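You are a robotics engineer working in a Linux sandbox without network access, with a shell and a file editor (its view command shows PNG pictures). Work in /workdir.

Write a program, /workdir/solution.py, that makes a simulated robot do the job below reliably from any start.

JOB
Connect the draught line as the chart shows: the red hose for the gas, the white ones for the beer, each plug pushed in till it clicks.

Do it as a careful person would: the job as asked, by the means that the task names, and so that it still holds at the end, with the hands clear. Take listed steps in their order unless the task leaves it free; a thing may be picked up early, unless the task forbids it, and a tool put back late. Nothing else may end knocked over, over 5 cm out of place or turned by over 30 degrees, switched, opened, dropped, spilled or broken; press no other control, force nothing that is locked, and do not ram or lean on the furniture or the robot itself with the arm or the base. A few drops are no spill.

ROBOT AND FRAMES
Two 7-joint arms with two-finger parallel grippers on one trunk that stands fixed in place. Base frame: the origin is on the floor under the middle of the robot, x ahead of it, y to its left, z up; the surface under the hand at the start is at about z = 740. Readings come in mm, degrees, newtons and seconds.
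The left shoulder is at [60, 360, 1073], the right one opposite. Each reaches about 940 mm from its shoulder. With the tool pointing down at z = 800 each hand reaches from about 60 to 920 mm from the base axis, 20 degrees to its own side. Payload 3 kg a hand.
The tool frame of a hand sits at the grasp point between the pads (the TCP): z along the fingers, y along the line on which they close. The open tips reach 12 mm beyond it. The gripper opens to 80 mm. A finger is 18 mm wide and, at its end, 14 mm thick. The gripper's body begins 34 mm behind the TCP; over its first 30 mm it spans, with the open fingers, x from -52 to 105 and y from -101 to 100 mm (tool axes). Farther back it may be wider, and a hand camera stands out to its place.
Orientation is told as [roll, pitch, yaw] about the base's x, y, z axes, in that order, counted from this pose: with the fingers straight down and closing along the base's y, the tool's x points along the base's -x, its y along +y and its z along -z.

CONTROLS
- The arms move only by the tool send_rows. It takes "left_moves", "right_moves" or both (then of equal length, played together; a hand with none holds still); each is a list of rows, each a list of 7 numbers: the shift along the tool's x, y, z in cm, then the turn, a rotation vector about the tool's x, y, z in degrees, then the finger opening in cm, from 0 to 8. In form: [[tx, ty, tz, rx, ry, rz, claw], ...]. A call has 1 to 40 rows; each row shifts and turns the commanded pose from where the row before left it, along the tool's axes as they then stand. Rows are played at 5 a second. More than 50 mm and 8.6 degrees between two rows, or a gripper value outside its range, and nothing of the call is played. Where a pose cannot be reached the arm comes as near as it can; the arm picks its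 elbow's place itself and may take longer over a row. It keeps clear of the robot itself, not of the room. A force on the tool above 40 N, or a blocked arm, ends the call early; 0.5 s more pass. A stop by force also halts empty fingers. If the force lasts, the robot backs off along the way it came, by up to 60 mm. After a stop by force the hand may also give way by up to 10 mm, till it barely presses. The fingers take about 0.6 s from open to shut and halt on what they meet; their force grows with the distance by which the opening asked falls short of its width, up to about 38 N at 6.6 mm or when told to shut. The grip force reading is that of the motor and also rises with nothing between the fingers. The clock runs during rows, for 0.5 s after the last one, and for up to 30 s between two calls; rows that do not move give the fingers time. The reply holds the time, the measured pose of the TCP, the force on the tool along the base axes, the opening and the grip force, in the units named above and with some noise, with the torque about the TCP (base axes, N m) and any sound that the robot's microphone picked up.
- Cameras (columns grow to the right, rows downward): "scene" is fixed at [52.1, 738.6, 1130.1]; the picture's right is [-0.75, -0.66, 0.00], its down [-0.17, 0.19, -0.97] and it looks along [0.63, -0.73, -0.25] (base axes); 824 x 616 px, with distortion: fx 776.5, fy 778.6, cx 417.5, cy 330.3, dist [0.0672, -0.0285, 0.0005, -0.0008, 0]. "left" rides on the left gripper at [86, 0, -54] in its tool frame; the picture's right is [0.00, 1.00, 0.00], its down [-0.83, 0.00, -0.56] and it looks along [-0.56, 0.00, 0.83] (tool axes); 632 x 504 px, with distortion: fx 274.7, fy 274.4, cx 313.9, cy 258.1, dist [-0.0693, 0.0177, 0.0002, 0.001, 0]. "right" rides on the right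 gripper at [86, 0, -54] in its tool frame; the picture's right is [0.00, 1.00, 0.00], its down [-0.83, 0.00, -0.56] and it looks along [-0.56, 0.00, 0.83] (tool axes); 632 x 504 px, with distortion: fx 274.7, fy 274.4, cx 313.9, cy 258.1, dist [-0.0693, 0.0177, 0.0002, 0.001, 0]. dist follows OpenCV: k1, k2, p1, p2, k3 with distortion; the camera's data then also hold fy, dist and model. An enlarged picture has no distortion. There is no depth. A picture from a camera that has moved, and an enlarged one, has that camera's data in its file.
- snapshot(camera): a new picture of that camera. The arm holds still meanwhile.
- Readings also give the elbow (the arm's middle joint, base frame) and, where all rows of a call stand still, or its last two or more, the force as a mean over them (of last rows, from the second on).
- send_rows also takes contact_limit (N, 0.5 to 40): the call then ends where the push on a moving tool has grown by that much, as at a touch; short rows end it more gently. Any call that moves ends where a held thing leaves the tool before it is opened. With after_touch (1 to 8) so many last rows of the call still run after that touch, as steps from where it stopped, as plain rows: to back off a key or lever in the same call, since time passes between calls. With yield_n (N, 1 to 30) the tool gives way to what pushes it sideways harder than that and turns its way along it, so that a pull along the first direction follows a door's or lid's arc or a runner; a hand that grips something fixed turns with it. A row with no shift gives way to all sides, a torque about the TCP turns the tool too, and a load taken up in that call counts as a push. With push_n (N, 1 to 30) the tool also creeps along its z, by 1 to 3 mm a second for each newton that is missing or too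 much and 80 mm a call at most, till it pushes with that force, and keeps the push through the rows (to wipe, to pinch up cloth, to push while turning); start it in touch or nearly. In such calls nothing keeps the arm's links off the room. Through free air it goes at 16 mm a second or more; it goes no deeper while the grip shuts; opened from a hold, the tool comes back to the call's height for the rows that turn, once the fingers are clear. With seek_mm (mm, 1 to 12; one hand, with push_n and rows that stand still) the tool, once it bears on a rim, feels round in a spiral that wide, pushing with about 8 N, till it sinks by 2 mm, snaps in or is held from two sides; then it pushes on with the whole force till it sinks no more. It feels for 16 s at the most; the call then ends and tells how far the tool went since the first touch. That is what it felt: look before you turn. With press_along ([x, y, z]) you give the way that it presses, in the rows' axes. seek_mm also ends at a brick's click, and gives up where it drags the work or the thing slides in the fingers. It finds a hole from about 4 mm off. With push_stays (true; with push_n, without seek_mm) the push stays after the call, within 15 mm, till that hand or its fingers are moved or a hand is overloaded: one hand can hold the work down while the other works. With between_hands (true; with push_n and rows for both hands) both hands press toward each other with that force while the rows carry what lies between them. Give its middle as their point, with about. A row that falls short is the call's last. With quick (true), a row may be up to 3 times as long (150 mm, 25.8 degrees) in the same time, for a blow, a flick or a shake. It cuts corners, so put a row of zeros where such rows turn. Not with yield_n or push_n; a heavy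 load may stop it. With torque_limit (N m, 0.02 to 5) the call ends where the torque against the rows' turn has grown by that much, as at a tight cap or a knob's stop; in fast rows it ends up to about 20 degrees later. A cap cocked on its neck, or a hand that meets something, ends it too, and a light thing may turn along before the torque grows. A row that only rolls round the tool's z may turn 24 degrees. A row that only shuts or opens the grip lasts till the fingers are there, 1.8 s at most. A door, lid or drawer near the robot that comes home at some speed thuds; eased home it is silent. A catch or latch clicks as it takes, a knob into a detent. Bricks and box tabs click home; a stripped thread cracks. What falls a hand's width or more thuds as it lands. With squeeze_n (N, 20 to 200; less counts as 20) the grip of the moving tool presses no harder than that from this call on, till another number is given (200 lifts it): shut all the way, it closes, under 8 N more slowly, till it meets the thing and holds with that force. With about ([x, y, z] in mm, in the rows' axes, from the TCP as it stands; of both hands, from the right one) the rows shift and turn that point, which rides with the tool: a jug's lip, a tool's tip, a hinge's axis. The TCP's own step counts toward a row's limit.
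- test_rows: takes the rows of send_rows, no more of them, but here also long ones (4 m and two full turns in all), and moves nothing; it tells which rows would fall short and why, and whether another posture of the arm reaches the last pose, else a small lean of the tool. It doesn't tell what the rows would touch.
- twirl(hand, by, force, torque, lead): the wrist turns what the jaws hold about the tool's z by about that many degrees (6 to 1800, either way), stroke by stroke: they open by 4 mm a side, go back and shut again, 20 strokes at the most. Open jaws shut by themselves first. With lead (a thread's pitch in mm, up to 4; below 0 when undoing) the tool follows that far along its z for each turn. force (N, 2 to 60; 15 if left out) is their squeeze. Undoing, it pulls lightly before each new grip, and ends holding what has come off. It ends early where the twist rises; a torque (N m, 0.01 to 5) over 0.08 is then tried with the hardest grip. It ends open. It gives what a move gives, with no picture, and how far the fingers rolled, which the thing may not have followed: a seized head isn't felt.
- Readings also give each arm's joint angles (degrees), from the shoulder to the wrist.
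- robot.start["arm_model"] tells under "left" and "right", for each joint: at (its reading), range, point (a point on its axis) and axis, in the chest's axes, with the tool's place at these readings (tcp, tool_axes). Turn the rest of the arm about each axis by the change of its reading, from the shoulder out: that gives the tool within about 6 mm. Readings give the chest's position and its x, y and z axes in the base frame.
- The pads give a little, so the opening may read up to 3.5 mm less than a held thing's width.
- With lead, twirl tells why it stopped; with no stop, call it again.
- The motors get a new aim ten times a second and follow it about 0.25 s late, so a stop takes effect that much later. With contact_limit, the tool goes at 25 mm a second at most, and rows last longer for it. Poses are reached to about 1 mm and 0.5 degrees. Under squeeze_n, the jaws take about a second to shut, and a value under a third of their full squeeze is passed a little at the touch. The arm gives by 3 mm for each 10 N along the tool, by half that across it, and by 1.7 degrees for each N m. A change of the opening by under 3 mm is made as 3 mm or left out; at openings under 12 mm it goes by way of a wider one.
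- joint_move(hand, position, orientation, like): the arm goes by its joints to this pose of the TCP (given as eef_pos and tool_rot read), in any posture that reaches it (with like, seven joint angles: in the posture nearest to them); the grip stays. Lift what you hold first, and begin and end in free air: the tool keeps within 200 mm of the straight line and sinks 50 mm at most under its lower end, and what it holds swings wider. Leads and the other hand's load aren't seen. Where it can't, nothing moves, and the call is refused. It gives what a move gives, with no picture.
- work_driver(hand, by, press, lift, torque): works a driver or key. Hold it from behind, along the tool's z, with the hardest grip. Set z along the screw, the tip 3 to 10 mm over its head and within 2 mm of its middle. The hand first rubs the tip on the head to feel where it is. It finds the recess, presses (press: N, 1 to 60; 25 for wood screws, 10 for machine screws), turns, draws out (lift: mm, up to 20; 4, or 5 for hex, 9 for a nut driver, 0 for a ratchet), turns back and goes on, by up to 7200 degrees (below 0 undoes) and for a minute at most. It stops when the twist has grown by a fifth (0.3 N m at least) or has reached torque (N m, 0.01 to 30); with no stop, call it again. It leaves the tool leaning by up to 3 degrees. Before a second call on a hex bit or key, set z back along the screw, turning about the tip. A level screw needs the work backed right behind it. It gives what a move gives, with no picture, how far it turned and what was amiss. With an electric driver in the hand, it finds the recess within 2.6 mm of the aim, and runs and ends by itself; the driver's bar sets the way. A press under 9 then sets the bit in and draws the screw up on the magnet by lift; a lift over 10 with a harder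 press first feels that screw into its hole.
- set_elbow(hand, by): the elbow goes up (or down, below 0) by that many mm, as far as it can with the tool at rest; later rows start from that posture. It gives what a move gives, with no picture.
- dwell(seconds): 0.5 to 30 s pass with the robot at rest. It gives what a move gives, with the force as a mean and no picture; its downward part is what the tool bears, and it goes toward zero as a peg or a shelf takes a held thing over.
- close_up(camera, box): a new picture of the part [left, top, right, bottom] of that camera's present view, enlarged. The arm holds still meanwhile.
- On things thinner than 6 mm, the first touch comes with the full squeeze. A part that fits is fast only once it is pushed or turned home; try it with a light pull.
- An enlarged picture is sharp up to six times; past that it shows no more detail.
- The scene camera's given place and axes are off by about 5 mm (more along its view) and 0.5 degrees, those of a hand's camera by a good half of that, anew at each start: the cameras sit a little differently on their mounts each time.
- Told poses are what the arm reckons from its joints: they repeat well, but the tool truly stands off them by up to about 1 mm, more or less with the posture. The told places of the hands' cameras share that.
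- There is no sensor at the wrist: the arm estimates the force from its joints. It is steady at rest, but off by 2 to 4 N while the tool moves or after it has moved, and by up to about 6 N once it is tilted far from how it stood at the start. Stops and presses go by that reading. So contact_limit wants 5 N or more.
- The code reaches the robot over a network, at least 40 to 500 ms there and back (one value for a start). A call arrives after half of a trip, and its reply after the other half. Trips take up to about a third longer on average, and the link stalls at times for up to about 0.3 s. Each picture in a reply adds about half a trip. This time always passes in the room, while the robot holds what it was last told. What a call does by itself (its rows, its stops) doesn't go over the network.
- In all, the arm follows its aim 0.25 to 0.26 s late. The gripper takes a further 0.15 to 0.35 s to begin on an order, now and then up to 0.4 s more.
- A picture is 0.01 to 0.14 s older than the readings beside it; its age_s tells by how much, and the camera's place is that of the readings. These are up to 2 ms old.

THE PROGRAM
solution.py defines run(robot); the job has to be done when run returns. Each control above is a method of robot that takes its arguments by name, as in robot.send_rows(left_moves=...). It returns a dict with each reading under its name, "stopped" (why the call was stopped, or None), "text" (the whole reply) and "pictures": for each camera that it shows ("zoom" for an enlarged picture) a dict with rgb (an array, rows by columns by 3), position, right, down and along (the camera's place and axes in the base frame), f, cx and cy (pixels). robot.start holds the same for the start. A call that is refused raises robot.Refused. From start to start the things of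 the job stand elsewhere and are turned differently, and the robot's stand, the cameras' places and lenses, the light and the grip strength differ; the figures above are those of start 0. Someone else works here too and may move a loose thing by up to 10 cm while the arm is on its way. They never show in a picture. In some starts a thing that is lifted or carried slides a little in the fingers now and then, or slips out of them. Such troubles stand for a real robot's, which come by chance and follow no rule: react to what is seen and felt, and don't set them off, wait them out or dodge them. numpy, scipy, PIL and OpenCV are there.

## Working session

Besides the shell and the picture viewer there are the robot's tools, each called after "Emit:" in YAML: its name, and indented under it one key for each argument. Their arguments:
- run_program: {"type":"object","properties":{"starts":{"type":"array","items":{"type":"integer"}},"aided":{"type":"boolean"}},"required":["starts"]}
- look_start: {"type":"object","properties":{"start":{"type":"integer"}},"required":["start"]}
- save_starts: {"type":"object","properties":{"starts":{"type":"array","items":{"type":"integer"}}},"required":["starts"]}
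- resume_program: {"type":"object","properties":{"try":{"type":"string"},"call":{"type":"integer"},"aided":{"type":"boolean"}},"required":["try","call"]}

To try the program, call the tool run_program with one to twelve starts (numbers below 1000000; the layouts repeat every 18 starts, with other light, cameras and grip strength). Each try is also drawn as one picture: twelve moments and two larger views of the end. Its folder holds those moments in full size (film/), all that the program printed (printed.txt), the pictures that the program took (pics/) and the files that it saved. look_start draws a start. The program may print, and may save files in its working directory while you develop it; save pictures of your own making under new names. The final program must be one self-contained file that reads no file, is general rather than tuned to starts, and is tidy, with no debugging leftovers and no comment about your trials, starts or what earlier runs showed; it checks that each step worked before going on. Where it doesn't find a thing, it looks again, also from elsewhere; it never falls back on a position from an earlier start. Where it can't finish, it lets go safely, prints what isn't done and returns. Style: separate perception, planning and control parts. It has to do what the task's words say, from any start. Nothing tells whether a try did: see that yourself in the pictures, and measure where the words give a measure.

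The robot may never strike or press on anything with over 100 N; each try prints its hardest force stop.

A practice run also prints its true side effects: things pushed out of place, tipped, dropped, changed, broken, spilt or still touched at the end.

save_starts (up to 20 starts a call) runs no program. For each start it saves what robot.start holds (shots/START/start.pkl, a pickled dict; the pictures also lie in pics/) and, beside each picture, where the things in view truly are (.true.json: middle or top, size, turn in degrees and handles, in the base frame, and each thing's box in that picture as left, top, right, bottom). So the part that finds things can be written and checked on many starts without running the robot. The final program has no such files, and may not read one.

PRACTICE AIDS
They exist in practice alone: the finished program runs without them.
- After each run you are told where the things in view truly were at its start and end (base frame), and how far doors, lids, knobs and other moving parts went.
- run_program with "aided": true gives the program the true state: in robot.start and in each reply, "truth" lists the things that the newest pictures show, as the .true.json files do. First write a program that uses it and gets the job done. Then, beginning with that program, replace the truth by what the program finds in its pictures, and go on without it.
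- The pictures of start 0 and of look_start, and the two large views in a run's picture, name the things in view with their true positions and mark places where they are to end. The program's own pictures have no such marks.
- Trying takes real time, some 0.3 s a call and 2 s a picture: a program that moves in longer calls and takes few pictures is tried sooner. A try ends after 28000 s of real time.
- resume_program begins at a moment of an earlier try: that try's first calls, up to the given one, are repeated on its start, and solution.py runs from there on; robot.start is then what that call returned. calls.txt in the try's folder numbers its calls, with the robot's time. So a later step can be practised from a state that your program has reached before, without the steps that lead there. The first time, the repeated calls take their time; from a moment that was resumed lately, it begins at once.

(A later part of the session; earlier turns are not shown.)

View /workdir/view/m.png

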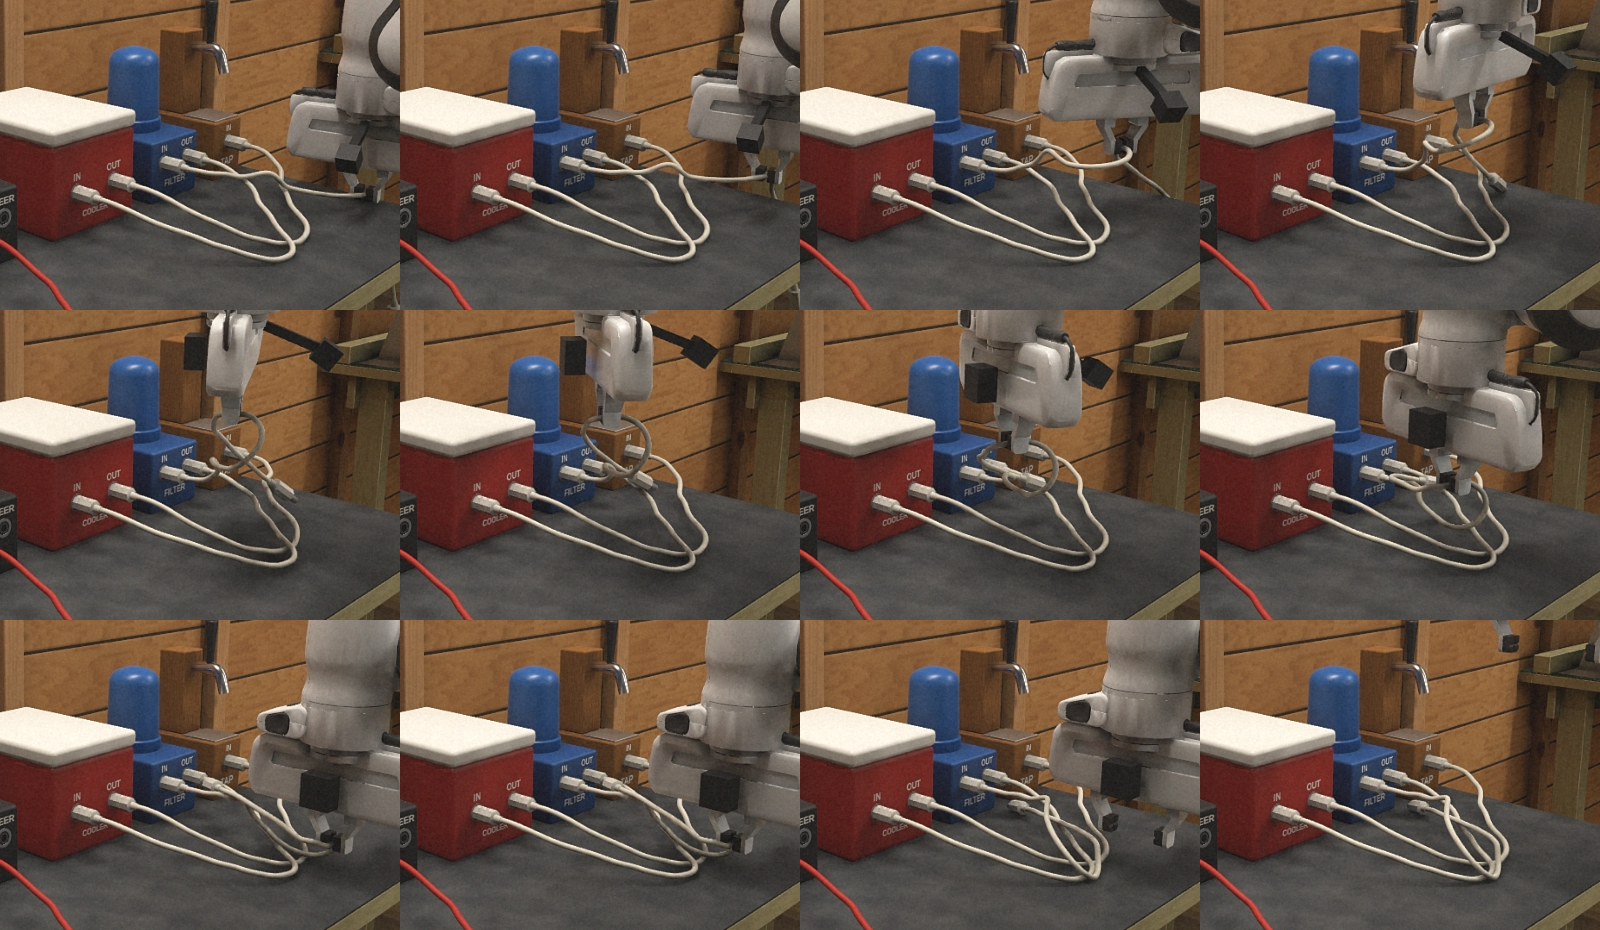

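```bash
cd /workdir; ls; wc -l parts/*.py; cat dev/build.sh; ls runs | tail -20
```

```text
dev
log.txt
old
parts
pics
runs
shots
solution.py
start0
view
    86 parts/00_head.py
   595 parts/20_perception.py
   989 parts/30_planning.py
   365 parts/40_control.py
   203 parts/50_job.py
  2238 total
cd /workdir; cat parts/*.py > solution.py; for f in "$@"; do cat dev/$f.py >> solution.py; done; python3 -c "import ast;ast.parse(open('solution.py').read())"
047_start130
047_start131
047_start132
047_start134
048_start162
048_start163
048_start164
048_start165
048_start166
048_start167
048_start168
048_start169
048_start170
049_start166
050_start166
051_start166
052_start166
053_start166
054_start166
055_start166
```

```bash
cd /workdir; cat parts/00_head.py; sed -n 1,420p parts/30_planning.py
```

```text
"""Connect the draught line as the chart on the wall shows.

Perception finds the sockets, the plugs and the run of each hose with the hand cameras.
Planning picks the next plug to push in, or a hose to pull clear, with a model of the hand
and of a hose that slides on the bench. Control carries that out and checks it.
Lengths are in mm and angles in degrees, in the base frame, unless said otherwise.
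"""
import copy
import itertools
import re
from collections import Counter
from dataclasses import dataclass, field, replace

import cv2
import numpy as np
from scipy import ndimage, optimize
from scipy.spatial import cKDTree
from scipy.spatial.transform import Rotation

CHART = (("red", "CO2 OUT", "KEG GAS"),
         ("white", "KEG BEER", "FILTER IN"),
         ("white", "FILTER OUT", "COOLER IN"),
         ("white", "COOLER OUT", "TAP IN"))
# An appliance is known by its colour and its number of sockets; they are named left to right.
PORTS = {("black", 1): ("CO2 OUT",),
         ("black", 2): ("KEG GAS", "KEG BEER"),
         ("red", 2): ("COOLER IN", "COOLER OUT"),
         ("blue", 2): ("FILTER IN", "FILTER OUT"),
         ("wood", 1): ("TAP IN",)}
COLOUR_OF = {port: colour for colour, *ports in CHART for port in ports}
MATE_OF = {a: b for _, *ports in CHART for a, b in (ports, ports[::-1])}

BENCH_Z = 740.0
RING_RADII = (7.6, 11.0)    # the grey ring round a socket
# A plug is measured along its axis from the middle of its eight-sided body.
PLUG_HALF = 13.0            # half the body's length
PLUG_RADIUS = 8.3
PLUG_TIP = 29.0             # end of the metal stem
STEM_RADIUS = 4.0
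PLUG_TAIL = 24.0            # end of the collar, where the hose begins
HOSE_RADIUS = 3.0
HOSE_LENGTH = 434.0         # from collar to collar
DROOP = 250.0               # length of hose that hangs clear of the bench behind a socket

X, Y, Z = np.eye(3)
FINGERS_DOWN = np.diag([-1.0, 1.0, -1.0])


class Trouble(Exception):
    """A step did not work out."""


def ramp(value, low, high):
    return np.clip((value - low) / (high - low), 0.0, 1.0)


def heading(yaw):
    """Level unit vector(s) for a yaw."""
    a = np.radians(yaw)
    return np.stack([np.cos(a), np.sin(a), np.zeros_like(a)], axis=-1)


def yaw_of(v):
    return np.degrees(np.arctan2(v[..., 1], v[..., 0]))


def wrap(angle):
    return (angle + 180.0) % 360.0 - 180.0


def hand_axes(yaw, tilt=0.0, roll=0.0):
    """Tool axes with the fingers tilted toward `yaw` and rolled about that direction."""
    angles = np.stack(np.broadcast_arrays(yaw, roll, np.negative(tilt)), axis=-1)
    turn = Rotation.from_euler("ZXY", angles.reshape(-1, 3), degrees=True).as_matrix()
    return turn.reshape(angles.shape + (3,)) @ FINGERS_DOWN


def arc_lengths(points):
    return np.r_[0.0, np.cumsum(np.linalg.norm(np.diff(points, axis=0), axis=1))]


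def along_curve(points, at):
    """The points of a polyline at the given arc lengths."""
    s = arc_lengths(points)
    return np.stack([np.interp(at, s, c) for c in points.T], axis=-1)



# ---------------------------------------------------------------------------------------------
# Planning
# ---------------------------------------------------------------------------------------------

# --- The arm and the hand ---

class Arm:
    """Kinematics of one arm, from the model that the robot tells."""
    FLANGE, WRIST_OFFSET = 207.0, 88.0

    def __init__(self, start, side):
        model, chest = start["arm_model"][side], np.array(start["chest position"])
        self.sign = 1 if side == "right" else -1
        self.home, self.ranges = np.array(model["at"], float), np.array(model["range"], float)
        self.points, self.tcp = np.array(model["point"]) + chest, np.array(model["tcp"]) + chest
        self.joint_axes = np.array(model["axis"]) / np.linalg.norm(model["axis"], axis=1, keepdims=True)
        self.tool_axes = np.array(model["tool_axes"], float).T

    def swing(self, places):
        return self.sign * yaw_of(places - self.points[0])

    def within_range(self, yaws):
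        """The same yaws, wound the way that the wrist can turn."""
        return wrap(yaws - 75 * self.sign) + 75 * self.sign

    def safe_tilt(self, places, yaws):
        """The most that the hand may tilt without lining up with the forearm, which flips the wrist."""
        way = places - self.points[0]
        lean = (np.hypot(way[..., 0], way[..., 1]) - 300) / 9.5
        return lean - 10 + 0.35 * np.abs(wrap(yaws - yaw_of(way)))

    def strain(self, places, axes, yaws):
        """A quick guess at how hard poses are to reach: 0 is easy, 1 and more is out of range."""
        flange = places - self.FLANGE * axes[..., 2]
        way = np.einsum("...i,...ij->...j", self.points[0] - flange, axes)
        span = np.hypot(np.hypot(way[..., 0], way[..., 1]) - self.WRIST_OFFSET, way[..., 2])
        twist = np.abs(self.swing(places) - self.sign * yaws - self.ranges[6].mean()) - np.ptp(self.ranges[6]) / 2
        return np.maximum.reduce([0 * span, (span - 640) / 65, (300 - span) / 85, (twist + 55) / 45])

    def forward(self, posture):
        turns = Rotation.from_rotvec(self.joint_axes * (posture - self.home)[:, None], degrees=True).as_matrix()
        turn, shift = np.eye(3), np.zeros(3)
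        for joint, point in zip(turns, self.points):
            turn, shift = turn @ joint, shift + turn @ (point - joint @ point)
        return turn @ self.tcp + shift, turn @ self.tool_axes

    def posture(self, place, axes, yaw):
        """Joint angles for a pose, with the elbow as upright as may be, and by how much they miss it."""
        def residuals(posture):
            tcp, tool_axes = self.forward(posture)
            return np.r_[place - tcp, 200 * (axes - tool_axes).ravel(), 0.03 * posture[2], 0.01 * posture[4]]

        low, high = self.ranges[:, 0] + 4, self.ranges[:, 1] - 4
        swing = self.swing(place)
        guess = np.clip([swing, 20, 0, 110, 0, 50, swing - self.sign * yaw], low + 1, high - 1)
        fit = optimize.least_squares(residuals, guess, bounds=(low, high), ftol=1e-3, max_nfev=30)
        return fit.x, np.linalg.norm(fit.fun[:-2])


def box(middle, half, lean=0.0):
    return np.array(middle, float), np.array(half, float), Rotation.from_euler("y", lean, degrees=True).as_matrix()


CAMERA_BOX = box((92.5, 0, -69), (12.5, 13, 15), -34)
HAND_BOXES = (box((0, 0, -40), (13, 101, 6)),              # underside of the body
              box((0, 0, -73), (22, 101, 28)),             # body
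              box((-37, 0, -66), (15, 15, 22)),            # bracket on its front
              box((0, 0, -165), (46, 46, 55)),             # wrist
              CAMERA_BOX)
HAND_CORNERS = np.concatenate([middle + (np.array(list(itertools.product((-1, 1), repeat=3))) * half) @ lean.T
                               for middle, half, lean in HAND_BOXES])
FINGER_TIP, FINGER_HALF_WIDTH, FINGER_THICKNESS = 12.5, 9.0, 14.0
CLUTTER_TOP = BENCH_Z + 175


def finger_box(opening):
    """The space that the open fingers take or close on."""
    return box((0, 0, FINGER_TIP - 27), (FINGER_HALF_WIDTH, opening / 2 + FINGER_THICKNESS, 27))


def gap_to_balls(boxes, places, axes, balls):
    """Least gap between boxes in the tool frame and balls (x, y, z, radius), for each pose."""
    local = np.float32(balls[..., :3] - places[..., None, :]) @ np.float32(axes)
    gaps = []
    for middle, half, lean in boxes:
        beyond = np.abs((local - np.float32(middle)) @ np.float32(lean)) - np.float32(half)
        gaps.append(np.linalg.norm(np.maximum(beyond, 0), axis=-1) + np.minimum(beyond.max(axis=-1), 0))
    return (np.min(gaps, axis=0) - balls[..., 3]).min(axis=-1, initial=100.0)


def plug_balls(end):
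    along = np.array([-28.0, -19.0, -9.0, 0.0, 9.0, 18.0, 25.0])
    return np.c_[end.centre + np.outer(along, heading(end.yaw)), [3.0, 5.0, 9.0, 9.0, 9.0, 4.0, 4.0]]


def hose_balls(hose):
    points = along_curve(hose.points, np.arange(0, arc_lengths(hose.points)[-1], 8.0))
    return np.concatenate([np.c_[points, np.full(len(points), HOSE_RADIUS)]]
                          + [plug_balls(end) for end in hose.ends if end and not end.port])


def plan_view(*balls):
    """A function that tells how far points are from the nearest ball as seen from above, up to 60 mm."""
    tree = cKDTree(np.concatenate([np.zeros((0, 4)), *balls])[:, :2])
    return lambda points: np.minimum(tree.query(points[..., :2], distance_upper_bound=60)[0], 60)


@dataclass
class Scene:
    """What the last look at the bench showed."""
    sockets: dict
    area: tuple
    hoses: list
    taken: tuple
    strays: np.ndarray

    @property
    def face_x(self):
        return min(place[0] for place in self.sockets.values())

    def inside(self, points):
        """How far points are from the open edges of the bench."""
        return np.minimum(points[..., 0] - self.area[0], points[..., 1] - self.area[1])

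    def firm_gap(self, places, axes, face=True):
        """Least gap between the hand and what does not give: appliances, seated plugs, things at the side."""
        corners = places[..., None, :] + HAND_CORNERS @ np.swapaxes(axes, -1, -2)
        taper = 0.3 * np.maximum(corners[..., 2] - (BENCH_Z + 100), 0)
        gap = np.maximum(self.area[2] + taper - corners[..., 1], corners[..., 2] - CLUTTER_TOP)
        if face:
            gap = np.minimum(gap, self.face_x - corners[..., 0])
        seated = np.reshape([plug_balls(seated_end(p, self.sockets[p]))[:5] for p in self.taken], (-1, 4))
        boxes = HAND_BOXES + (finger_box(PLUG_OPENING),)
        return np.minimum(gap.min(axis=-1), gap_to_balls(boxes, places, axes, seated))


# --- A hose that slides on the bench ---

LINKS = np.r_[PLUG_TIP + PLUG_TAIL, np.full(20, HOSE_LENGTH / 20), PLUG_TIP + PLUG_TAIL]
STATIONS = np.r_[0.0, np.cumsum(LINKS)]
PLUG_LINKS = (0, len(LINKS) - 1)
FRICTION = np.r_[160.0, 170.0, LINKS[2:-1], 170.0, 160.0]    # on each node, that of 1 mm of hose being 1
STIFFNESS = 230.0 ** 3                                       # against bending, in the same units
BALL_STATIONS = np.linspace(4, STATIONS[-1] - 4, 55)
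BALL_SHARES = np.array([np.interp(BALL_STATIONS, STATIONS, row) for row in np.eye(len(STATIONS))]).T
BALL_RADII = np.where(np.abs(np.minimum(BALL_STATIONS, BALL_STATIONS[::-1]) - PLUG_TIP) < PLUG_HALF, 9.0, 4.0)


def chain_of(hose):
    """The hose from above as a chain of LINKS from tip to tip; a stretch out of sight goes on straight."""
    points = hose.points[:, :2]
    first, last = hose.ends
    if last is None:
        onward = heading(yaw_of(points[-1] - points[-min(4, len(points))]))[:2]
        points = np.r_[points, [points[-1] + onward * max(HOSE_LENGTH - arc_lengths(points)[-1], 1.0)]]
    else:
        onward = heading(last.yaw)[:2]
    nodes = along_curve(points, np.linspace(0, arc_lengths(points)[-1], len(LINKS) - 1))
    return np.r_[[nodes[0] + LINKS[0] * heading(first.yaw)[:2]], nodes, [nodes[-1] + LINKS[-1] * onward]]


def link_yaws(chains):
    return np.degrees(np.unwrap(np.radians(yaw_of(np.diff(chains, axis=-2)))))


def chain_balls(chains, link=None):
    """Balls along chains that lie on the bench, leaving out those near `link`."""
    kept = np.full(len(BALL_STATIONS), True)
    if link is not None:
        kept = (BALL_STATIONS < STATIONS[link] - 45) | (BALL_STATIONS > STATIONS[link + 1] + 45)
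    places, radii = BALL_SHARES[kept] @ chains, BALL_RADII[kept]
    return np.concatenate([places, np.broadcast_to(np.c_[BENCH_Z + radii, radii], places.shape)], axis=-1)


def from_tip(chains, link):
    """The chains in the order that ends with the plug at `link`."""
    return chains if link else chains[..., ::-1, :]


def plug_poses(chains, link, back=0.0):
    """x, y and yaw of a point so far behind the middle of the plug at `link`."""
    tail, tip = np.moveaxis(from_tip(chains, link)[..., -2:, :], -2, 0)
    return np.concatenate([tip + (tail - tip) * (PLUG_TIP + back) / LINKS[0], yaw_of(tip - tail)[..., None]], axis=-1)


def laid_down(tips, yaws, turns):
    """Chains as a hanging hose comes to lie, from the held plug's tip on: two legs and a bend of `turns`."""
    middles = (STATIONS[1:] + STATIONS[:-1]) / 2
    bow, bend = ramp(middles, 50, 110), ramp(middles, STATIONS[-1] / 2 - 50, STATIONS[-1] / 2 + 50)
    angles = yaws[:, None] + 180 + np.outer(turns, bend) + np.outer(7 * np.sign(turns), bend - bow)
    links = LINKS[:, None] * heading(angles)[..., :2]
    return np.cumsum(np.concatenate([tips[:, None], links], axis=1), axis=1)


def self_gap(chains):
    """How near the two halves of each chain come to each other."""
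    places, third = BALL_SHARES @ chains, len(BALL_STATIONS) * 2 // 5
    return np.linalg.norm(places[..., :third, None, :] - places[..., None, -third:, :], axis=-1).min(axis=(-2, -1))


def slide(chain, friction, pinned, targets, walls, stiffness):
    """Slow motion of a springy chain with dry friction, for a batch of moves.

    At rest the chain makes a half turn. `pinned` (step, move, node) tells which nodes follow
    `targets`; no node passes its greatest x and y in `walls`. Returns the nodes after each step.
    """
    count = len(LINKS)
    angles = np.radians(link_yaws(chain))
    state = np.tile(np.r_[chain[0], angles], (pinned.shape[1], 1))
    turn = angles[-1] - angles[0]
    rest = np.r_[0.0, 0.0, angles + np.linspace(0, np.copysign(np.pi, turn) - turn, count)]
    bends = np.c_[np.zeros((count - 1, 2)), np.diff(np.eye(count), axis=0)]
    springs = np.r_[2.0, np.ones(count - 3), 2.0] / LINKS[1]
    bending = np.reshape(stiffness, (-1, 1, 1)) * (bends.T * springs @ bends)
    moved_first = np.r_[0, 0, 1:count + 1]
    shared_first = np.maximum.outer(moved_first, moved_first)
    diagonal = np.arange(2, count + 2)

    def unfold():
        links = LINKS[:, None] * np.stack([np.cos(state[:, 2:]), np.sin(state[:, 2:])], axis=-1)
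        return np.cumsum(np.concatenate([state[:, None, :2], links], axis=1), axis=1), links

    def beyond(values):
        return np.cumsum(values[:, ::-1], axis=1)[:, ::-1]

    nodes, links = unfold()
    slip, history = np.ones(pinned.shape[1:]), []
    for drag, pins, target, wall in zip(friction, pinned, targets, walls):
        before = nodes
        goal = np.where(pins[..., None], target, before)
        for _ in range(4):
            hold = np.where(pins, 3e4, drag / np.maximum(slip, 0.1))[..., None]
            contact = 1000.0 * (nodes > wall)
            force = beyond(hold * (goal - nodes) + contact * (wall - nodes))[:, moved_first]
            weight = beyond(hold + contact)
            lever = np.concatenate([np.broadcast_to(np.eye(2), (len(state), 2, 2)), links[..., ::-1] * [-1, 1]], axis=1)
            system = bending + sum(lever[:, :, None, c] * lever[:, None, :, c] * weight[:, shared_first, c]
                                   for c in (0, 1))
            system[:, diagonal, diagonal] += 200.0 + np.clip((force[:, 2:] * links).sum(axis=2), 0, 1e6)
            push = (lever * force).sum(axis=2) - (bending @ (state - rest)[..., None])[..., 0]
            step = np.linalg.solve(system, push[..., None])[..., 0]
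            state = state + step * 0.5 / np.maximum(np.abs(step[:, 2:]).max(axis=1, keepdims=True), 0.5)
            nodes, links = unfold()
            slip = np.linalg.norm(nodes - before, axis=2)
        history.append(nodes)
    return np.array(history)


# --- Moves ---

INSERT, HOIST, PULL, RAKE = "insert", "hoist", "pull", "rake"
LIFT = {INSERT: 60.0, HOIST: 330.0, PULL: 25.0, RAKE: 0.0}
ARCH = 150.0        # a hose that is caught on another one or on an edge is hoisted so much higher
PLUG_OPENING, STEM_OPENING, HOSE_OPENING, RAKE_OPENINGS = 25.0, 15.0, 20.0, (15.0, 45.0, 80.0)
RUN_UP = 42.0       # straight stretch before the stem reaches the socket
HOME = 16.0         # depth of the stem in the socket when it has clicked
HOVER_Z = BENCH_Z + 250     # every move begins with the hand upright at this height
MOST_TILT = 34.0    # beyond it the camera touches the bench before the fingers do
STEPS = 28


@dataclass
class Grip:
    """How a hand takes on a hose.

    It holds a plug in order to insert it in `port` or to hoist the whole hose to another place,
    holds one link of the chain in order to pull it along, or rakes the hose away from the
    appliances with open fingers.
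    """
    kind: str
    side: str
    start: np.ndarray   # x, y and yaw of the TCP
    opening: float
    cost: float
    tilt: float = 0.0
    link: int = None
    back: float = 0.0   # how far the TCP is behind the middle of the plug
    port: str = None
    roll: float = 0.0
    arch: float = 0.0   # how much higher the hand goes half way

    @property
    def on_plug(self):
        return self.link in PLUG_LINKS

    @property
    def width(self):
        """Of what it holds."""
        return 2 * (HOSE_RADIUS if not self.on_plug else STEM_RADIUS if self.back < -PLUG_HALF else PLUG_RADIUS)


@dataclass
class Move:
    hose: Hose
    grip: Grip
    controls: np.ndarray    # of a cubic curve in x, y and yaw
    cost: float
    outcome: np.ndarray     # the chain that it should leave
    line: tuple = ()        # the two ports whose joining it serves


def floor_height(tilt):
    """Height of the TCP at which the finger tips all but touch the bench."""
    return BENCH_Z + 0.9 + FINGER_TIP * np.cos(np.radians(tilt)) + FINGER_HALF_WIDTH * np.sin(np.radians(tilt))


def floor_poses(starts, tilt):
    places = starts * [1, 1, 0] + np.multiply.outer(floor_height(tilt), Z)
    return places, hand_axes(starts[..., 2], tilt)


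def plug_hold(port):
    """Tilt of the hand and the TCP's distance behind the plug's middle; the tall cooler needs more room."""
    return (30.0, 13.0) if port.startswith("COOLER") else (25.0, 6.0)


def path_poses(grips, controls, steps=STEPS):
    """Places, axes and yaws of the TCP along a curve for each grip: it rises at once and rolls on the way."""
    t = np.linspace(0, 1, steps + 1)[1:]
    track = np.stack([(1 - t) ** 3, 3 * t * (1 - t) ** 2, 3 * t * t * (1 - t), t ** 3], axis=1) @ controls
    tilt, roll, lift, arch = np.transpose([(g.tilt, g.roll, LIFT[g.kind], g.arch) for g in grips])[..., None]
    height = floor_height(tilt) + lift + arch * np.sin(np.pi * t)
    return np.dstack([track[..., :2], height]), hand_axes(track[..., 2], tilt, roll * ramp(t, 0.25, 0.7)), track[..., 2]


def path_of(grip, controls, steps):
    return [part[0] for part in path_poses([grip], controls[None], steps)]


def socket_pose(socket, port, roll, depth):
    """Pose of the TCP with the stem of the plug that it holds `depth` deep in the socket."""
    tilt, back = plug_hold(port)
    above = floor_height(tilt) - BENCH_Z - PLUG_RADIUS
    up = Rotation.from_euler("x", roll, degrees=True).apply(Z)
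    return socket + above * up + (depth - PLUG_TIP - back) * X, hand_axes(0.0, tilt, roll)


def hold_pose(scene, grip, plug):
    """Pose of the TCP on a plug. One that is to be inserted is held square, even if it is propped up."""
    yaw = plug.yaw + 180 * round((grip.start[2] - plug.yaw) / 180)
    place, axes = floor_poses(np.r_[(plug.centre - grip.back * heading(plug.yaw))[:2], yaw], grip.tilt)
    if grip.kind != INSERT:
        return place, axes
    pitch = np.clip(plug.pitch * ramp(abs(plug.pitch), 1.5, 3.5), -20, MOST_TILT - grip.tilt)
    flat = np.r_[plug.centre[:2], BENCH_Z + PLUG_RADIUS]
    turn = Rotation.from_rotvec(-pitch * heading(plug.yaw + 90), degrees=True).as_matrix()
    square = flat + turn @ (place - flat) + np.clip(plug.centre[2] - flat[2] - 1, 0, 15) * Z
    square[2] = max(square[2], floor_height(grip.tilt + pitch))
    return (square, turn @ axes) if scene.firm_gap(square, turn @ axes) > 3 else (place, axes)


def roll_for(scene, port):
    """The least roll with which the hand has room at a socket, or None."""
    return next((roll for roll in (0.0, 15.0, -15.0, 28.0, -28.0)
                 if scene.firm_gap(*socket_pose(scene.sockets[port], port, roll, HOME), face=False) > 3), None)


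def regrip_pose(scene, port):
    """Pose of the TCP on a plug that stands in its socket, or None if the hand has no room there."""
    roll = roll_for(replace(scene, taken=tuple(other for other in scene.taken if other != port)), port)
    if roll is None:
        return None
    place, axes = socket_pose(scene.sockets[port], port, roll, HOME - 4)
    balls = np.concatenate([np.zeros((0, 4))] + [hose_balls(hose) for hose in scene.hoses if port not in hose.ports])
    return (place, axes) if gap_to_balls((finger_box(PLUG_OPENING),), place, axes, balls) > 0 else None


def backing_out(scene, move):
    """The shift that draws the stem of the gripped plug from under other hoses, which it would hook."""
    grip = move.grip
    if not grip.on_plug:
        return np.zeros(3)
    plug = move.hose.ends[grip.link > 0]
    points = np.concatenate([scene.strays] + [hose_balls(hose)[:, :3] for hose in scene.hoses if hose is not move.hose])
    ahead, aside = ((points - plug.centre) @ heading(plug.yaw + turn) for turn in (0, 90))
    across = ahead[(np.abs(aside) < 12) & (ahead > 0)]
    shift = min(across.min(initial=np.inf) - PLUG_TIP - 10, 0.0) * heading(plug.yaw)
    place, axes = floor_poses(grip.start, grip.tilt)
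    return shift if scene.firm_gap(place + shift, axes) > 3 else np.zeros(3)


def routes(scene, move, arm):
    """The poses of a move from the grip on, with the hand more or less upright on the way."""
    grip = move.grip
    lift = LIFT[grip.kind]
    place, axes = floor_poses(grip.start, grip.tilt)
    place = place + backing_out(scene, move)
    places, all_axes, yaws = path_of(grip, move.controls, 14)
    places, all_axes, yaws = np.r_[[place + lift * Z], places], np.r_[[axes], all_axes], np.r_[grip.start[2], yaws]
    last = {HOIST: (45 - lift) * Z, RAKE: 6 * X}.get(grip.kind, 0.0)
    easing = np.clip(grip.tilt - arm.safe_tilt(places, yaws), 0, grip.tilt)
    for dips in (easing, 0.0, grip.tilt / 2, grip.tilt) if grip.kind in (INSERT, HOIST) else (0.0,):
        dips = np.outer(dips + np.zeros(len(places)), Y)
        eased = places + 0.6 * dips[:, 1:2] * Z, all_axes @ Rotation.from_rotvec(dips, degrees=True).as_matrix()
        if not dips.any() or scene.firm_gap(*eased).min() > 3:
            yield [(places[0], axes), *zip(*eased), (places[-1], all_axes[-1]), (places[-1] + last, all_axes[-1])]


# --- Choosing the next move ---

# Costs are counted roughly in extra moves.
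BLOCKED = 3.0       # what is done only as a last resort
BARRED = 30.0       # what is never done


def shortfall(gap, wanted, least, price=BLOCKED, slope=0.05):
    """A small cost for less room than is wanted, a large one for less than is needed."""
    return 0.5 * ramp(gap, wanted, least) + (gap < least) * (price + slope * (least - gap))


def edge_cost(inside):
    """Cost of a plug that lies so far from the edge of the bench."""
    return 1.5 * ramp(inside, 50, 10) ** 2 + BLOCKED * ramp(inside, 12, -5) + np.maximum(-inside, 0) / 40


def strain_cost(strain):
    return 0.8 * np.minimum(strain, 1) ** 2 + (strain > 1) * (BLOCKED + 0.5 * strain)
```

```bash
cd /workdir; sed -n 420,700p parts/30_planning.py
```

```text
def overhang(scene, chains, spare=0.0):
    """Whether (0 to 1) a plug of each chain stands out over the edge, so that a nudge would make it drop."""
    return ramp(np.min([scene.inside(plug_poses(chains, link)) for link in PLUG_LINKS], axis=0) - spare, 10, -5)


def dangles(scene, hose):
    """Whether the free end of a begun hose hangs down over the edge, so that from above it seems short."""
    return bool(hose.ports) and scene.inside(hose.points[-1]) < 5 and arc_lengths(hose.points)[-1] < HOSE_LENGTH - 25


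def fencing(scene, line, chains):
    """Cost of the hoses `chains` being fenced in once the two ports of `line` are joined.

    It is the higher the nearer they lie to the appliances, where they are hard to get out.
    """
    first, second = (scene.sockets[port][:2] for port in line)
    half = np.array([0.0, abs(first[1] - second[1]) / 2 + 20])
    half[0] = 40 + np.sqrt(max((HOSE_LENGTH / 2) ** 2 - half[1] ** 2, 1.0))
    within = ramp(np.linalg.norm((chains - (first + second) / 2) / half, axis=-1), 1.1, 0.8)
    within *= 1 + 2 * ramp(scene.face_x - chains[..., 0], 170, 70)
    return 6.0 * within.mean(axis=-1) + 3.0 * (within[..., 1] + within[..., -2])


class Planner:
    """Searches for the best next move with one hose, whose loose plugs are meant for the ports of `line`."""

    def __init__(self, scene, hose, line, arms, failed, random):
        self.scene, self.hose, self.line = scene, hose, line
        self.arms, self.failed, self.random = arms, failed, random
        self.chain = chain_of(hose)
        self.loose = [link for link, end in zip(PLUG_LINKS, hose.ends) if not (end and end.port)]
        self.seated = [link for link in PLUG_LINKS if link not in self.loose]
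        self.plug_nodes = np.isin(np.arange(len(STATIONS)), [link + k for link in self.loose for k in (0, 1)])
        self.ports = [port for port in line if port not in scene.taken and self.leaves_room(port)]
        self.linked = [other for other in hose.beneath if hose in other.beneath and not other.ports]
        self.crossed = self_gap(self.chain) < 10
        balls = {other: hose_balls(other) for other in scene.hoses if other is not hose}
        self.others = np.concatenate([np.c_[scene.strays, np.full(len(scene.strays), HOSE_RADIUS)], *balls.values()])
        self.fixed = np.concatenate([np.zeros((0, 4))] + [balls[other] for other in balls if len(other.ports) == 2])
        self.movable = {other: plan_view(balls[other]) for other in balls if len(other.ports) < 2}
        hanging = self.others[:, 2] > BENCH_Z + 20
        self.to_lying, self.to_hanging = plan_view(self.others[~hanging]), plan_view(self.others[hanging])
        shadows = self.others[hanging] * [1, 1, 0, 1] + [0, 0, BENCH_Z + HOSE_RADIUS, 0]
        self.others = np.r_[self.others, shadows]       # the fingers come from above
        self.to_fixed, self.to_upper = plan_view(self.fixed), plan_view(*(balls[other] for other in hose.beneath))

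    def leaves_room(self, port):
        """Whether the hand has room at a socket, and still has at the others once it is taken."""
        after = replace(self.scene, taken=self.scene.taken + (port,))
        return roll_for(self.scene, port) is not None and all(
            roll_for(after, other) is not None or roll_for(self.scene, other) is None
            for other in COLOUR_OF if other not in after.taken)

    def covered(self, chains):
        """Whether (0 to 1) what lies on the hose now would still lie on it."""
        return ramp(self.to_upper(BALL_SHARES @ chains).min(axis=-1), 20, 8)

    # Where to take hold

    def room_cost(self, starts, tilt, opening, own, spare=0.0):
        """Cost of setting the open hand down at (x, y, yaw); `own` are balls of the hose itself.

        For a place that is only foreseen, `spare` asks for more room, and nothing is barred yet.
        """
        places, axes = floor_poses(starts, tilt)
        fingers = (finger_box(opening),)
        price, slope = (BLOCKED, 0.05) if spare else (BARRED, 0.8)
        return (shortfall(self.scene.firm_gap(places, axes), 10 + spare, 3, price)
                + shortfall(gap_to_balls(fingers, places, axes, self.fixed), 8, 1, price)
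                + shortfall(gap_to_balls(fingers, places, axes, self.others), 5 + spare, 0, slope=slope)
                + shortfall(gap_to_balls(fingers, places, axes, own), 4 + spare / 2, 0, slope=slope)
                + 0.6 * ramp(gap_to_balls((CAMERA_BOX,), places, axes, self.others), 3, -5)
                + shortfall(self.scene.inside(places), 10, -5))

    def pinned_cost(self, link):
        """Cost of lifting the hose at a link where its other half lies across it."""
        end = self.hose.ends[link > len(LINKS) / 2]
        if not (end and end.pinned and self.crossed):
            return 0.0
        return 4.5 if self.seated and link in PLUG_LINKS else 2.0

    def reach_cost(self, side, starts, tilt):
        arm = self.arms[side]
        across = ramp(arm.sign * starts[..., 1], 120, 320)
        above = arm.strain(starts * [1, 1, 0] + HOVER_Z * Z, hand_axes(starts[..., 2]), starts[..., 2])
        return (strain_cost(arm.strain(*floor_poses(starts, tilt), starts[..., 2])) + across
                + 2 * BLOCKED * ramp(above, 1.1, 1.3))

    def plug_options(self, chains, link, port, second, spare=0.0):
        """(side, start poses, costs) of taking the plug at `link` of each chain to `port`.

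        The hose is to run from socket to socket without a loop: for the first plug it has to bend
        toward the other socket, and the `second` has to turn the way that makes it do so.
        """
        tilt, back = plug_hold(port)
        yaws = link_yaws(from_tip(chains, link))
        bend = yaws[:, -1] - yaws[:, 0]
        wanted_bend = np.copysign(180.0, self.scene.sockets[MATE_OF[port]][1] - self.scene.sockets[port][1])
        poses = plug_poses(chains, link, back)
        axis = poses[:, None] + np.arange(-25, 36, 12)[:, None] * heading(poses[:, 2:])
        cost = (self.room_cost(poses, tilt, PLUG_OPENING, chain_balls(chains, link), spare)
                + ramp(self.to_lying(axis).min(axis=1), 12 + spare / 2, 6)
                + 2 * BLOCKED * (bend * wanted_bend < 0) * (not second))
        at_socket = socket_pose(self.scene.sockets[port], port, 0.0, HOME)
        for side, arm in self.arms.items():
            starts = np.c_[poses[:, :2], arm.within_range(poses[:, 2])]
            looped = second and np.abs(starts[:, 2] - (bend - wanted_bend)) > 180
            yield side, starts, (cost + BLOCKED * looped + self.reach_cost(side, starts, tilt)
                                 + strain_cost(arm.strain(*at_socket, 0.0)))

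    def insert_grips(self):
        for link, port in itertools.product(self.loose, self.ports):
            if self.hose.ends[link > 0]:
                tilt, back = plug_hold(port)
                risk = self.pinned_cost(link) + BLOCKED * overhang(self.scene, self.chain)
                for side, starts, costs in self.plug_options(self.chain[None], link, port, bool(self.seated)):
                    yield Grip(INSERT, side, starts[0], PLUG_OPENING, costs[0] + risk, tilt, link, back, port,
                               roll_for(self.scene, port))

    def grips_at(self, kind, link, pose, opening, cost, tilt=0.0, back=0.0):
        cost += self.pinned_cost(link) + self.room_cost(pose[None], tilt, opening, chain_balls(self.chain, link))[0]
        for side, arm in self.arms.items():
            start = np.r_[pose[:2], arm.within_range(pose[2])]
            yield Grip(kind, side, start, opening, cost + self.reach_cost(side, start, tilt), tilt, link, back)

    def plug_grips(self, kind, cost=0.0):
        """Grips on the body of a plug, or on its stem, which takes less room."""
        ways = [(0, 25.0, 6.0, PLUG_OPENING, 0.12)]
        for flip in (0, 180):
            ways += [(flip, 0.0, 0.0, PLUG_OPENING, 0.0), (flip, 0.0, 5.0 - PLUG_TIP, STEM_OPENING, 0.6)]
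        for link, (flip, tilt, back, opening, extra) in itertools.product(self.loose, ways):
            if self.hose.ends[link > 0]:
                pose = plug_poses(self.chain, link, back) + [0, 0, flip]
                yield from self.grips_at(kind, link, pose, opening, cost + extra, tilt, back)

    def stretch_grips(self):
        """Grips on straight stretches that lie on the bench; the pads would flick a bend straight."""
        yaws = link_yaws(self.chain)
        for link, flip in itertools.product(range(1, len(LINKS) - 1), (0, 180)):
            bend = np.abs(np.diff(yaws[link - 1:link + 2])).sum()
            if bend < 38 and all(abs(STATIONS[link] - STATIONS[max(seat, 1)]) > DROOP for seat in self.seated):
                pose = np.r_[self.chain[link:link + 2].mean(axis=0), yaws[link] + flip]
                yield from self.grips_at(PULL, link, pose, HOSE_OPENING, 0.3 + 1.5 * ramp(bend, 22, 38))

    def rake_grips(self):
        """Places for the fingers just behind a stretch that is too near the appliances to grip."""
        near = self.chain[self.chain[:, 0] > self.scene.face_x - 135]
        starts = np.reshape([[x + gap, y, 0.0] for x, y in near for gap in (17, 22, 27)], (-1, 3))
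        for tilt, opening in itertools.product((0.0, 14.0, 28.0), RAKE_OPENINGS) if len(near) else ():
            room = 0.3 + tilt / 100 + self.room_cost(starts, tilt, opening, chain_balls(self.chain))
            for side in self.arms:
                for start, cost in zip(starts, room + self.reach_cost(side, starts, tilt)):
                    yield Grip(RAKE, side, start, opening, cost, tilt)

    # What the hose does

    def simulate(self, grips, places, yaws, springiness):
        """Play moves of one kind on the model: the path, then the push into the socket or the letting go.

        Returns the chain after each step, how fully its nodes lie on the bench then, and by how much
        the hose is too short for each move.
        """
        kind, ending = grips[0].kind, np.arange(1, 6)[:, None] / 5
        starts = np.array([grip.start for grip in grips])
        places = np.concatenate([places, places[:, -1:] + ending * X * (RUN_UP + HOME) * (kind == INSERT)], axis=1)
        places = np.swapaxes(places, 0, 1)[:, :, None]
        yaws = np.pad(yaws, ((0, 0), (0, len(ending))), "edge").T[..., None]
        pinned = np.zeros((len(places), len(grips), len(STATIONS)), bool)
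        targets = np.tile(self.chain, pinned.shape[:2] + (1, 1))
        walls = np.maximum([self.scene.face_x - 4, self.scene.area[2] - 3], targets)
        lying = np.ones(pinned.shape)
        offsets = self.chain - starts[:, None, :2]
        engaged = np.s_[:] if kind == INSERT else np.s_[:-len(ending)]
        if kind == RAKE:
            half = np.array([[grip.opening / 2 + FINGER_THICKNESS] for grip in grips])
            raked = (offsets[..., 0] < 0) & (np.abs(offsets[..., 1]) < half)
            walls[engaged, ..., 0] = np.where(raked, places[..., 0] - FINGER_HALF_WIDTH - 5, walls[..., 0])[engaged]
        else:
            links = np.array([[grip.link] for grip in grips])
            pinned[engaged] = np.abs(np.arange(len(STATIONS)) - links - 0.5) < 1
            ahead = (offsets * heading(starts[:, 2:])[..., :2]).sum(axis=2)
            targets = np.where(pinned[..., None], (places + ahead[..., None] * heading(yaws))[..., :2], targets)
            from_hand = np.maximum(STATIONS[links] - STATIONS, STATIONS - STATIONS[links + 1])
            lying[engaged] = ramp(from_hand / LIFT[kind] ** 0.3, 40, 60)
        for link in self.seated:
            pinned[..., link:link + 2] = True
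            lying *= ramp(np.abs(STATIONS - STATIONS[max(link, 1)]), 150, 300)
        history = slide(self.chain, (lying + 0.01) * FRICTION, pinned, targets, walls, STIFFNESS * springiness)
        return history, lying, (np.linalg.norm(history - targets, axis=3) * pinned)[4:].max(axis=(0, 2))

    def peril(self, chains):
        """Cost of the hose's lying near an edge or near the things at the side."""
        left, inside = self.scene.area[2], self.scene.inside(chains)
        return (edge_cost(inside[..., self.plug_nodes].min(axis=-1)) + np.maximum(-inside, 0).sum(axis=-1) / 150
                + 0.7 * ramp(chains[..., self.plug_nodes, 1].max(axis=-1), left - 40, left - 5)
                + 0.3 * ramp(chains[..., 1].max(axis=-1), left - 20, left - 3))

    def shove_cost(self, history, lying):
        """Cost of running into other hoses; a loose one is shoved along, maybe toward an edge."""
        steps, firmness = np.diff(history, axis=0), np.where(self.plug_nodes, 1.0, 0.6)
        touching = (self.to_lying(history[1:]) < 12) & (lying > 0.3)
        hooking = (self.to_fixed(history[1:]) < 14) * lying * self.plug_nodes
        per_mm = touching * np.where(self.plug_nodes, 0.006, 0.0003) + 0.025 * hooking
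        cost = (np.linalg.norm(steps, axis=3) * per_mm).sum(axis=(0, 2))
        for other, distance in self.movable.items():
            gaps = distance(history)
            meets = (gaps[1:] < np.minimum(gaps[:-1], 12)) & (lying > 0.3) & (self.plug_nodes | (gaps[0].min() > 8))
            ways = np.take_along_axis(steps, meets.argmax(axis=0)[None, ..., None], axis=0)[0]
            ways /= np.linalg.norm(ways, axis=2, keepdims=True) + 1e-6
            pushes = (steps * ways).sum(axis=3) * np.logical_or.accumulate(meets) * lying * firmness
            shoves = ways * pushes.cumsum(axis=0).max(axis=0)[..., None]
            shove = shoves[np.arange(len(shoves)), np.linalg.norm(shoves, axis=2).argmax(axis=1)]
            ends = np.array([end.centre[:2] for end in other.ends if end])
            before, after = (edge_cost(self.scene.inside(ends + by).min(axis=-1) - 20) for by in (0, shove[:, None]))
            cost += np.linalg.norm(shove, axis=1) / 120 + np.maximum(after - before, 0)
        return cost

    def tangle_cost(self, grips, history, lying):
        """Cost of a plug's running into the other half of its own hose, which the model lets it pass."""
        cost = 0.0
        for link in self.loose:
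            far = np.abs(BALL_STATIONS - STATIONS[link]) > STATIONS[-1] / 2
            middles = plug_poses(history, link)[..., None, :2]
            gaps = np.linalg.norm(BALL_SHARES[far] @ history - middles, axis=3) - BALL_RADII[far]
            down = np.minimum(lying[..., link:link + 2].max(axis=2, keepdims=True), lying @ BALL_SHARES[far].T) > 0.3
            down |= np.array([[self.pinned_cost(grip.link) > 0] for grip in grips if grip.kind != RAKE] or False)
            nearer = min(gaps[0].min(), PLUG_RADIUS) - np.where(down, gaps[1:], np.inf).min(axis=(0, 2))
            cost = np.maximum(cost, ramp(nearer, 2, 7))
        return cost * (2.5 * BLOCKED if self.crossed else 1.0)

    def dragged(self, grips, places, yaws, springiness):
        """The chains that moves along the bench leave, and the cost of what the hose does on the way."""
        history, lying, too_short = self.simulate(grips, places, yaws, springiness)
        history = np.r_[np.broadcast_to(self.chain, history[:1].shape), history]
        peril, bends = self.peril(history), np.abs(np.diff(link_yaws(history[::4])))
        cost = (peril.max(axis=0) - peril[0] + self.shove_cost(history, lying) + 2 * BLOCKED * ramp(too_short, 2, 6)
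                + BLOCKED * ramp(bends.max(axis=(0, 2)), 55, 100) ** 2
                + 2.0 * self.covered(self.chain) * ramp(self.to_upper(places).min(axis=1), 25, 8))
        cost += 3 * BLOCKED * len(self.linked) + self.tangle_cost(grips, history, lying)
        if grips[0].kind == PULL:       # a hose that is wound round the fingers would be lifted with them
            at_hand = np.abs(np.arange(len(LINKS) - 1) + 0.5 - [[grip.link] for grip in grips]) < 2
            cost += 1.5 * ramp((bends[STEPS // 4] * at_hand).sum(axis=1), 80, 140)
        return history[-1], cost

    def hoisted(self, grips, goals, springiness):
        """The chains that hoisting leaves, and the cost of their landing on something."""
        turn = np.diff(link_yaws(self.chain)).sum()
        turns = np.sign([-turn if grip.link else turn for grip in grips]) * (157 - 28 * np.log(springiness))
        yaws = goals[:, 2] + [plug_poses(self.chain, grip.link)[2] - grip.start[2] for grip in grips]
        tips = goals[:, :2] + np.array([[PLUG_TIP + grip.back] for grip in grips]) * heading(yaws)[:, :2]
        chains = laid_down(tips, yaws, turns)
        balls = BALL_SHARES @ chains
        touch_down = (BALL_STATIONS < 60) | (BALL_STATIONS > STATIONS[-1] - 110)
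        walls = np.minimum(self.scene.face_x - balls[..., 0], self.scene.area[2] - balls[..., 1]).min(axis=1)
        cost = (BLOCKED * ramp(self.to_lying(balls[:, touch_down]).min(axis=1), 26, 8) + shortfall(walls, 40, 15)
                + 2.0 * ramp(self.to_hanging(balls).min(axis=1), 25, 5) + BLOCKED * ramp(np.abs(yaws), 110, 140))
        outward = np.linspace(balls[:, 3], balls[:, -4], 12)     # the free plug's way as the hose spreads
        cost += 2 * BLOCKED * ramp(self.to_hanging(outward).min(axis=0), 16, 7)
        cost += 0.3 * edge_cost(self.scene.inside(outward[-1]) - 30)    # where it stops is not sure
        return np.where([[[grip.link > 0]] for grip in grips], chains[:, ::-1], chains), cost

    def hand_cost(self, grips, places, axes, yaws):
        """Cost of the hand's own way: its length, its room and the strain on the arm."""
        kind = grips[0].kind
        cost = (np.linalg.norm(np.diff(places, axis=1), axis=2) / 1500 + np.abs(np.diff(yaws)) / 800).sum(axis=1)
        for side, arm in self.arms.items():
            rows = [k for k, grip in enumerate(grips) if grip.side == side]
            cost[rows] += 0.5 * strain_cost(arm.strain(places[rows], axes[rows], yaws[rows]).max(axis=1))
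        places, axes, yaws = places[:, 1::2], axes[:, 1::2], yaws[:, 1::2]
        gaps = self.scene.firm_gap(places, axes)
        cost += 0.5 * ramp(gaps, 20, 4).mean(axis=1) + BARRED * (gaps.min(axis=1) < 3)
        if kind == INSERT:
            tips = places[..., 0] + np.array([[PLUG_TIP + grip.back] for grip in grips]) * heading(yaws)[..., 0]
            return cost + 2.0 * ramp(tips[:, 3:].max(axis=1), self.scene.face_x - RUN_UP + 3, self.scene.face_x - 15)
        fingers = (finger_box(max(grip.opening for grip in grips)),)
        cost += shortfall(gap_to_balls(fingers, places, axes, self.fixed).min(axis=1), 8, -2, BARRED)
        if kind == RAKE:
            return cost + 0.6 * ramp(gap_to_balls((CAMERA_BOX,), places, axes, self.others).min(axis=1), 3, -5)
        ends, tilts = np.c_[places[:, -1, :2], yaws[:, -1]], np.array([grip.tilt for grip in grips])
```

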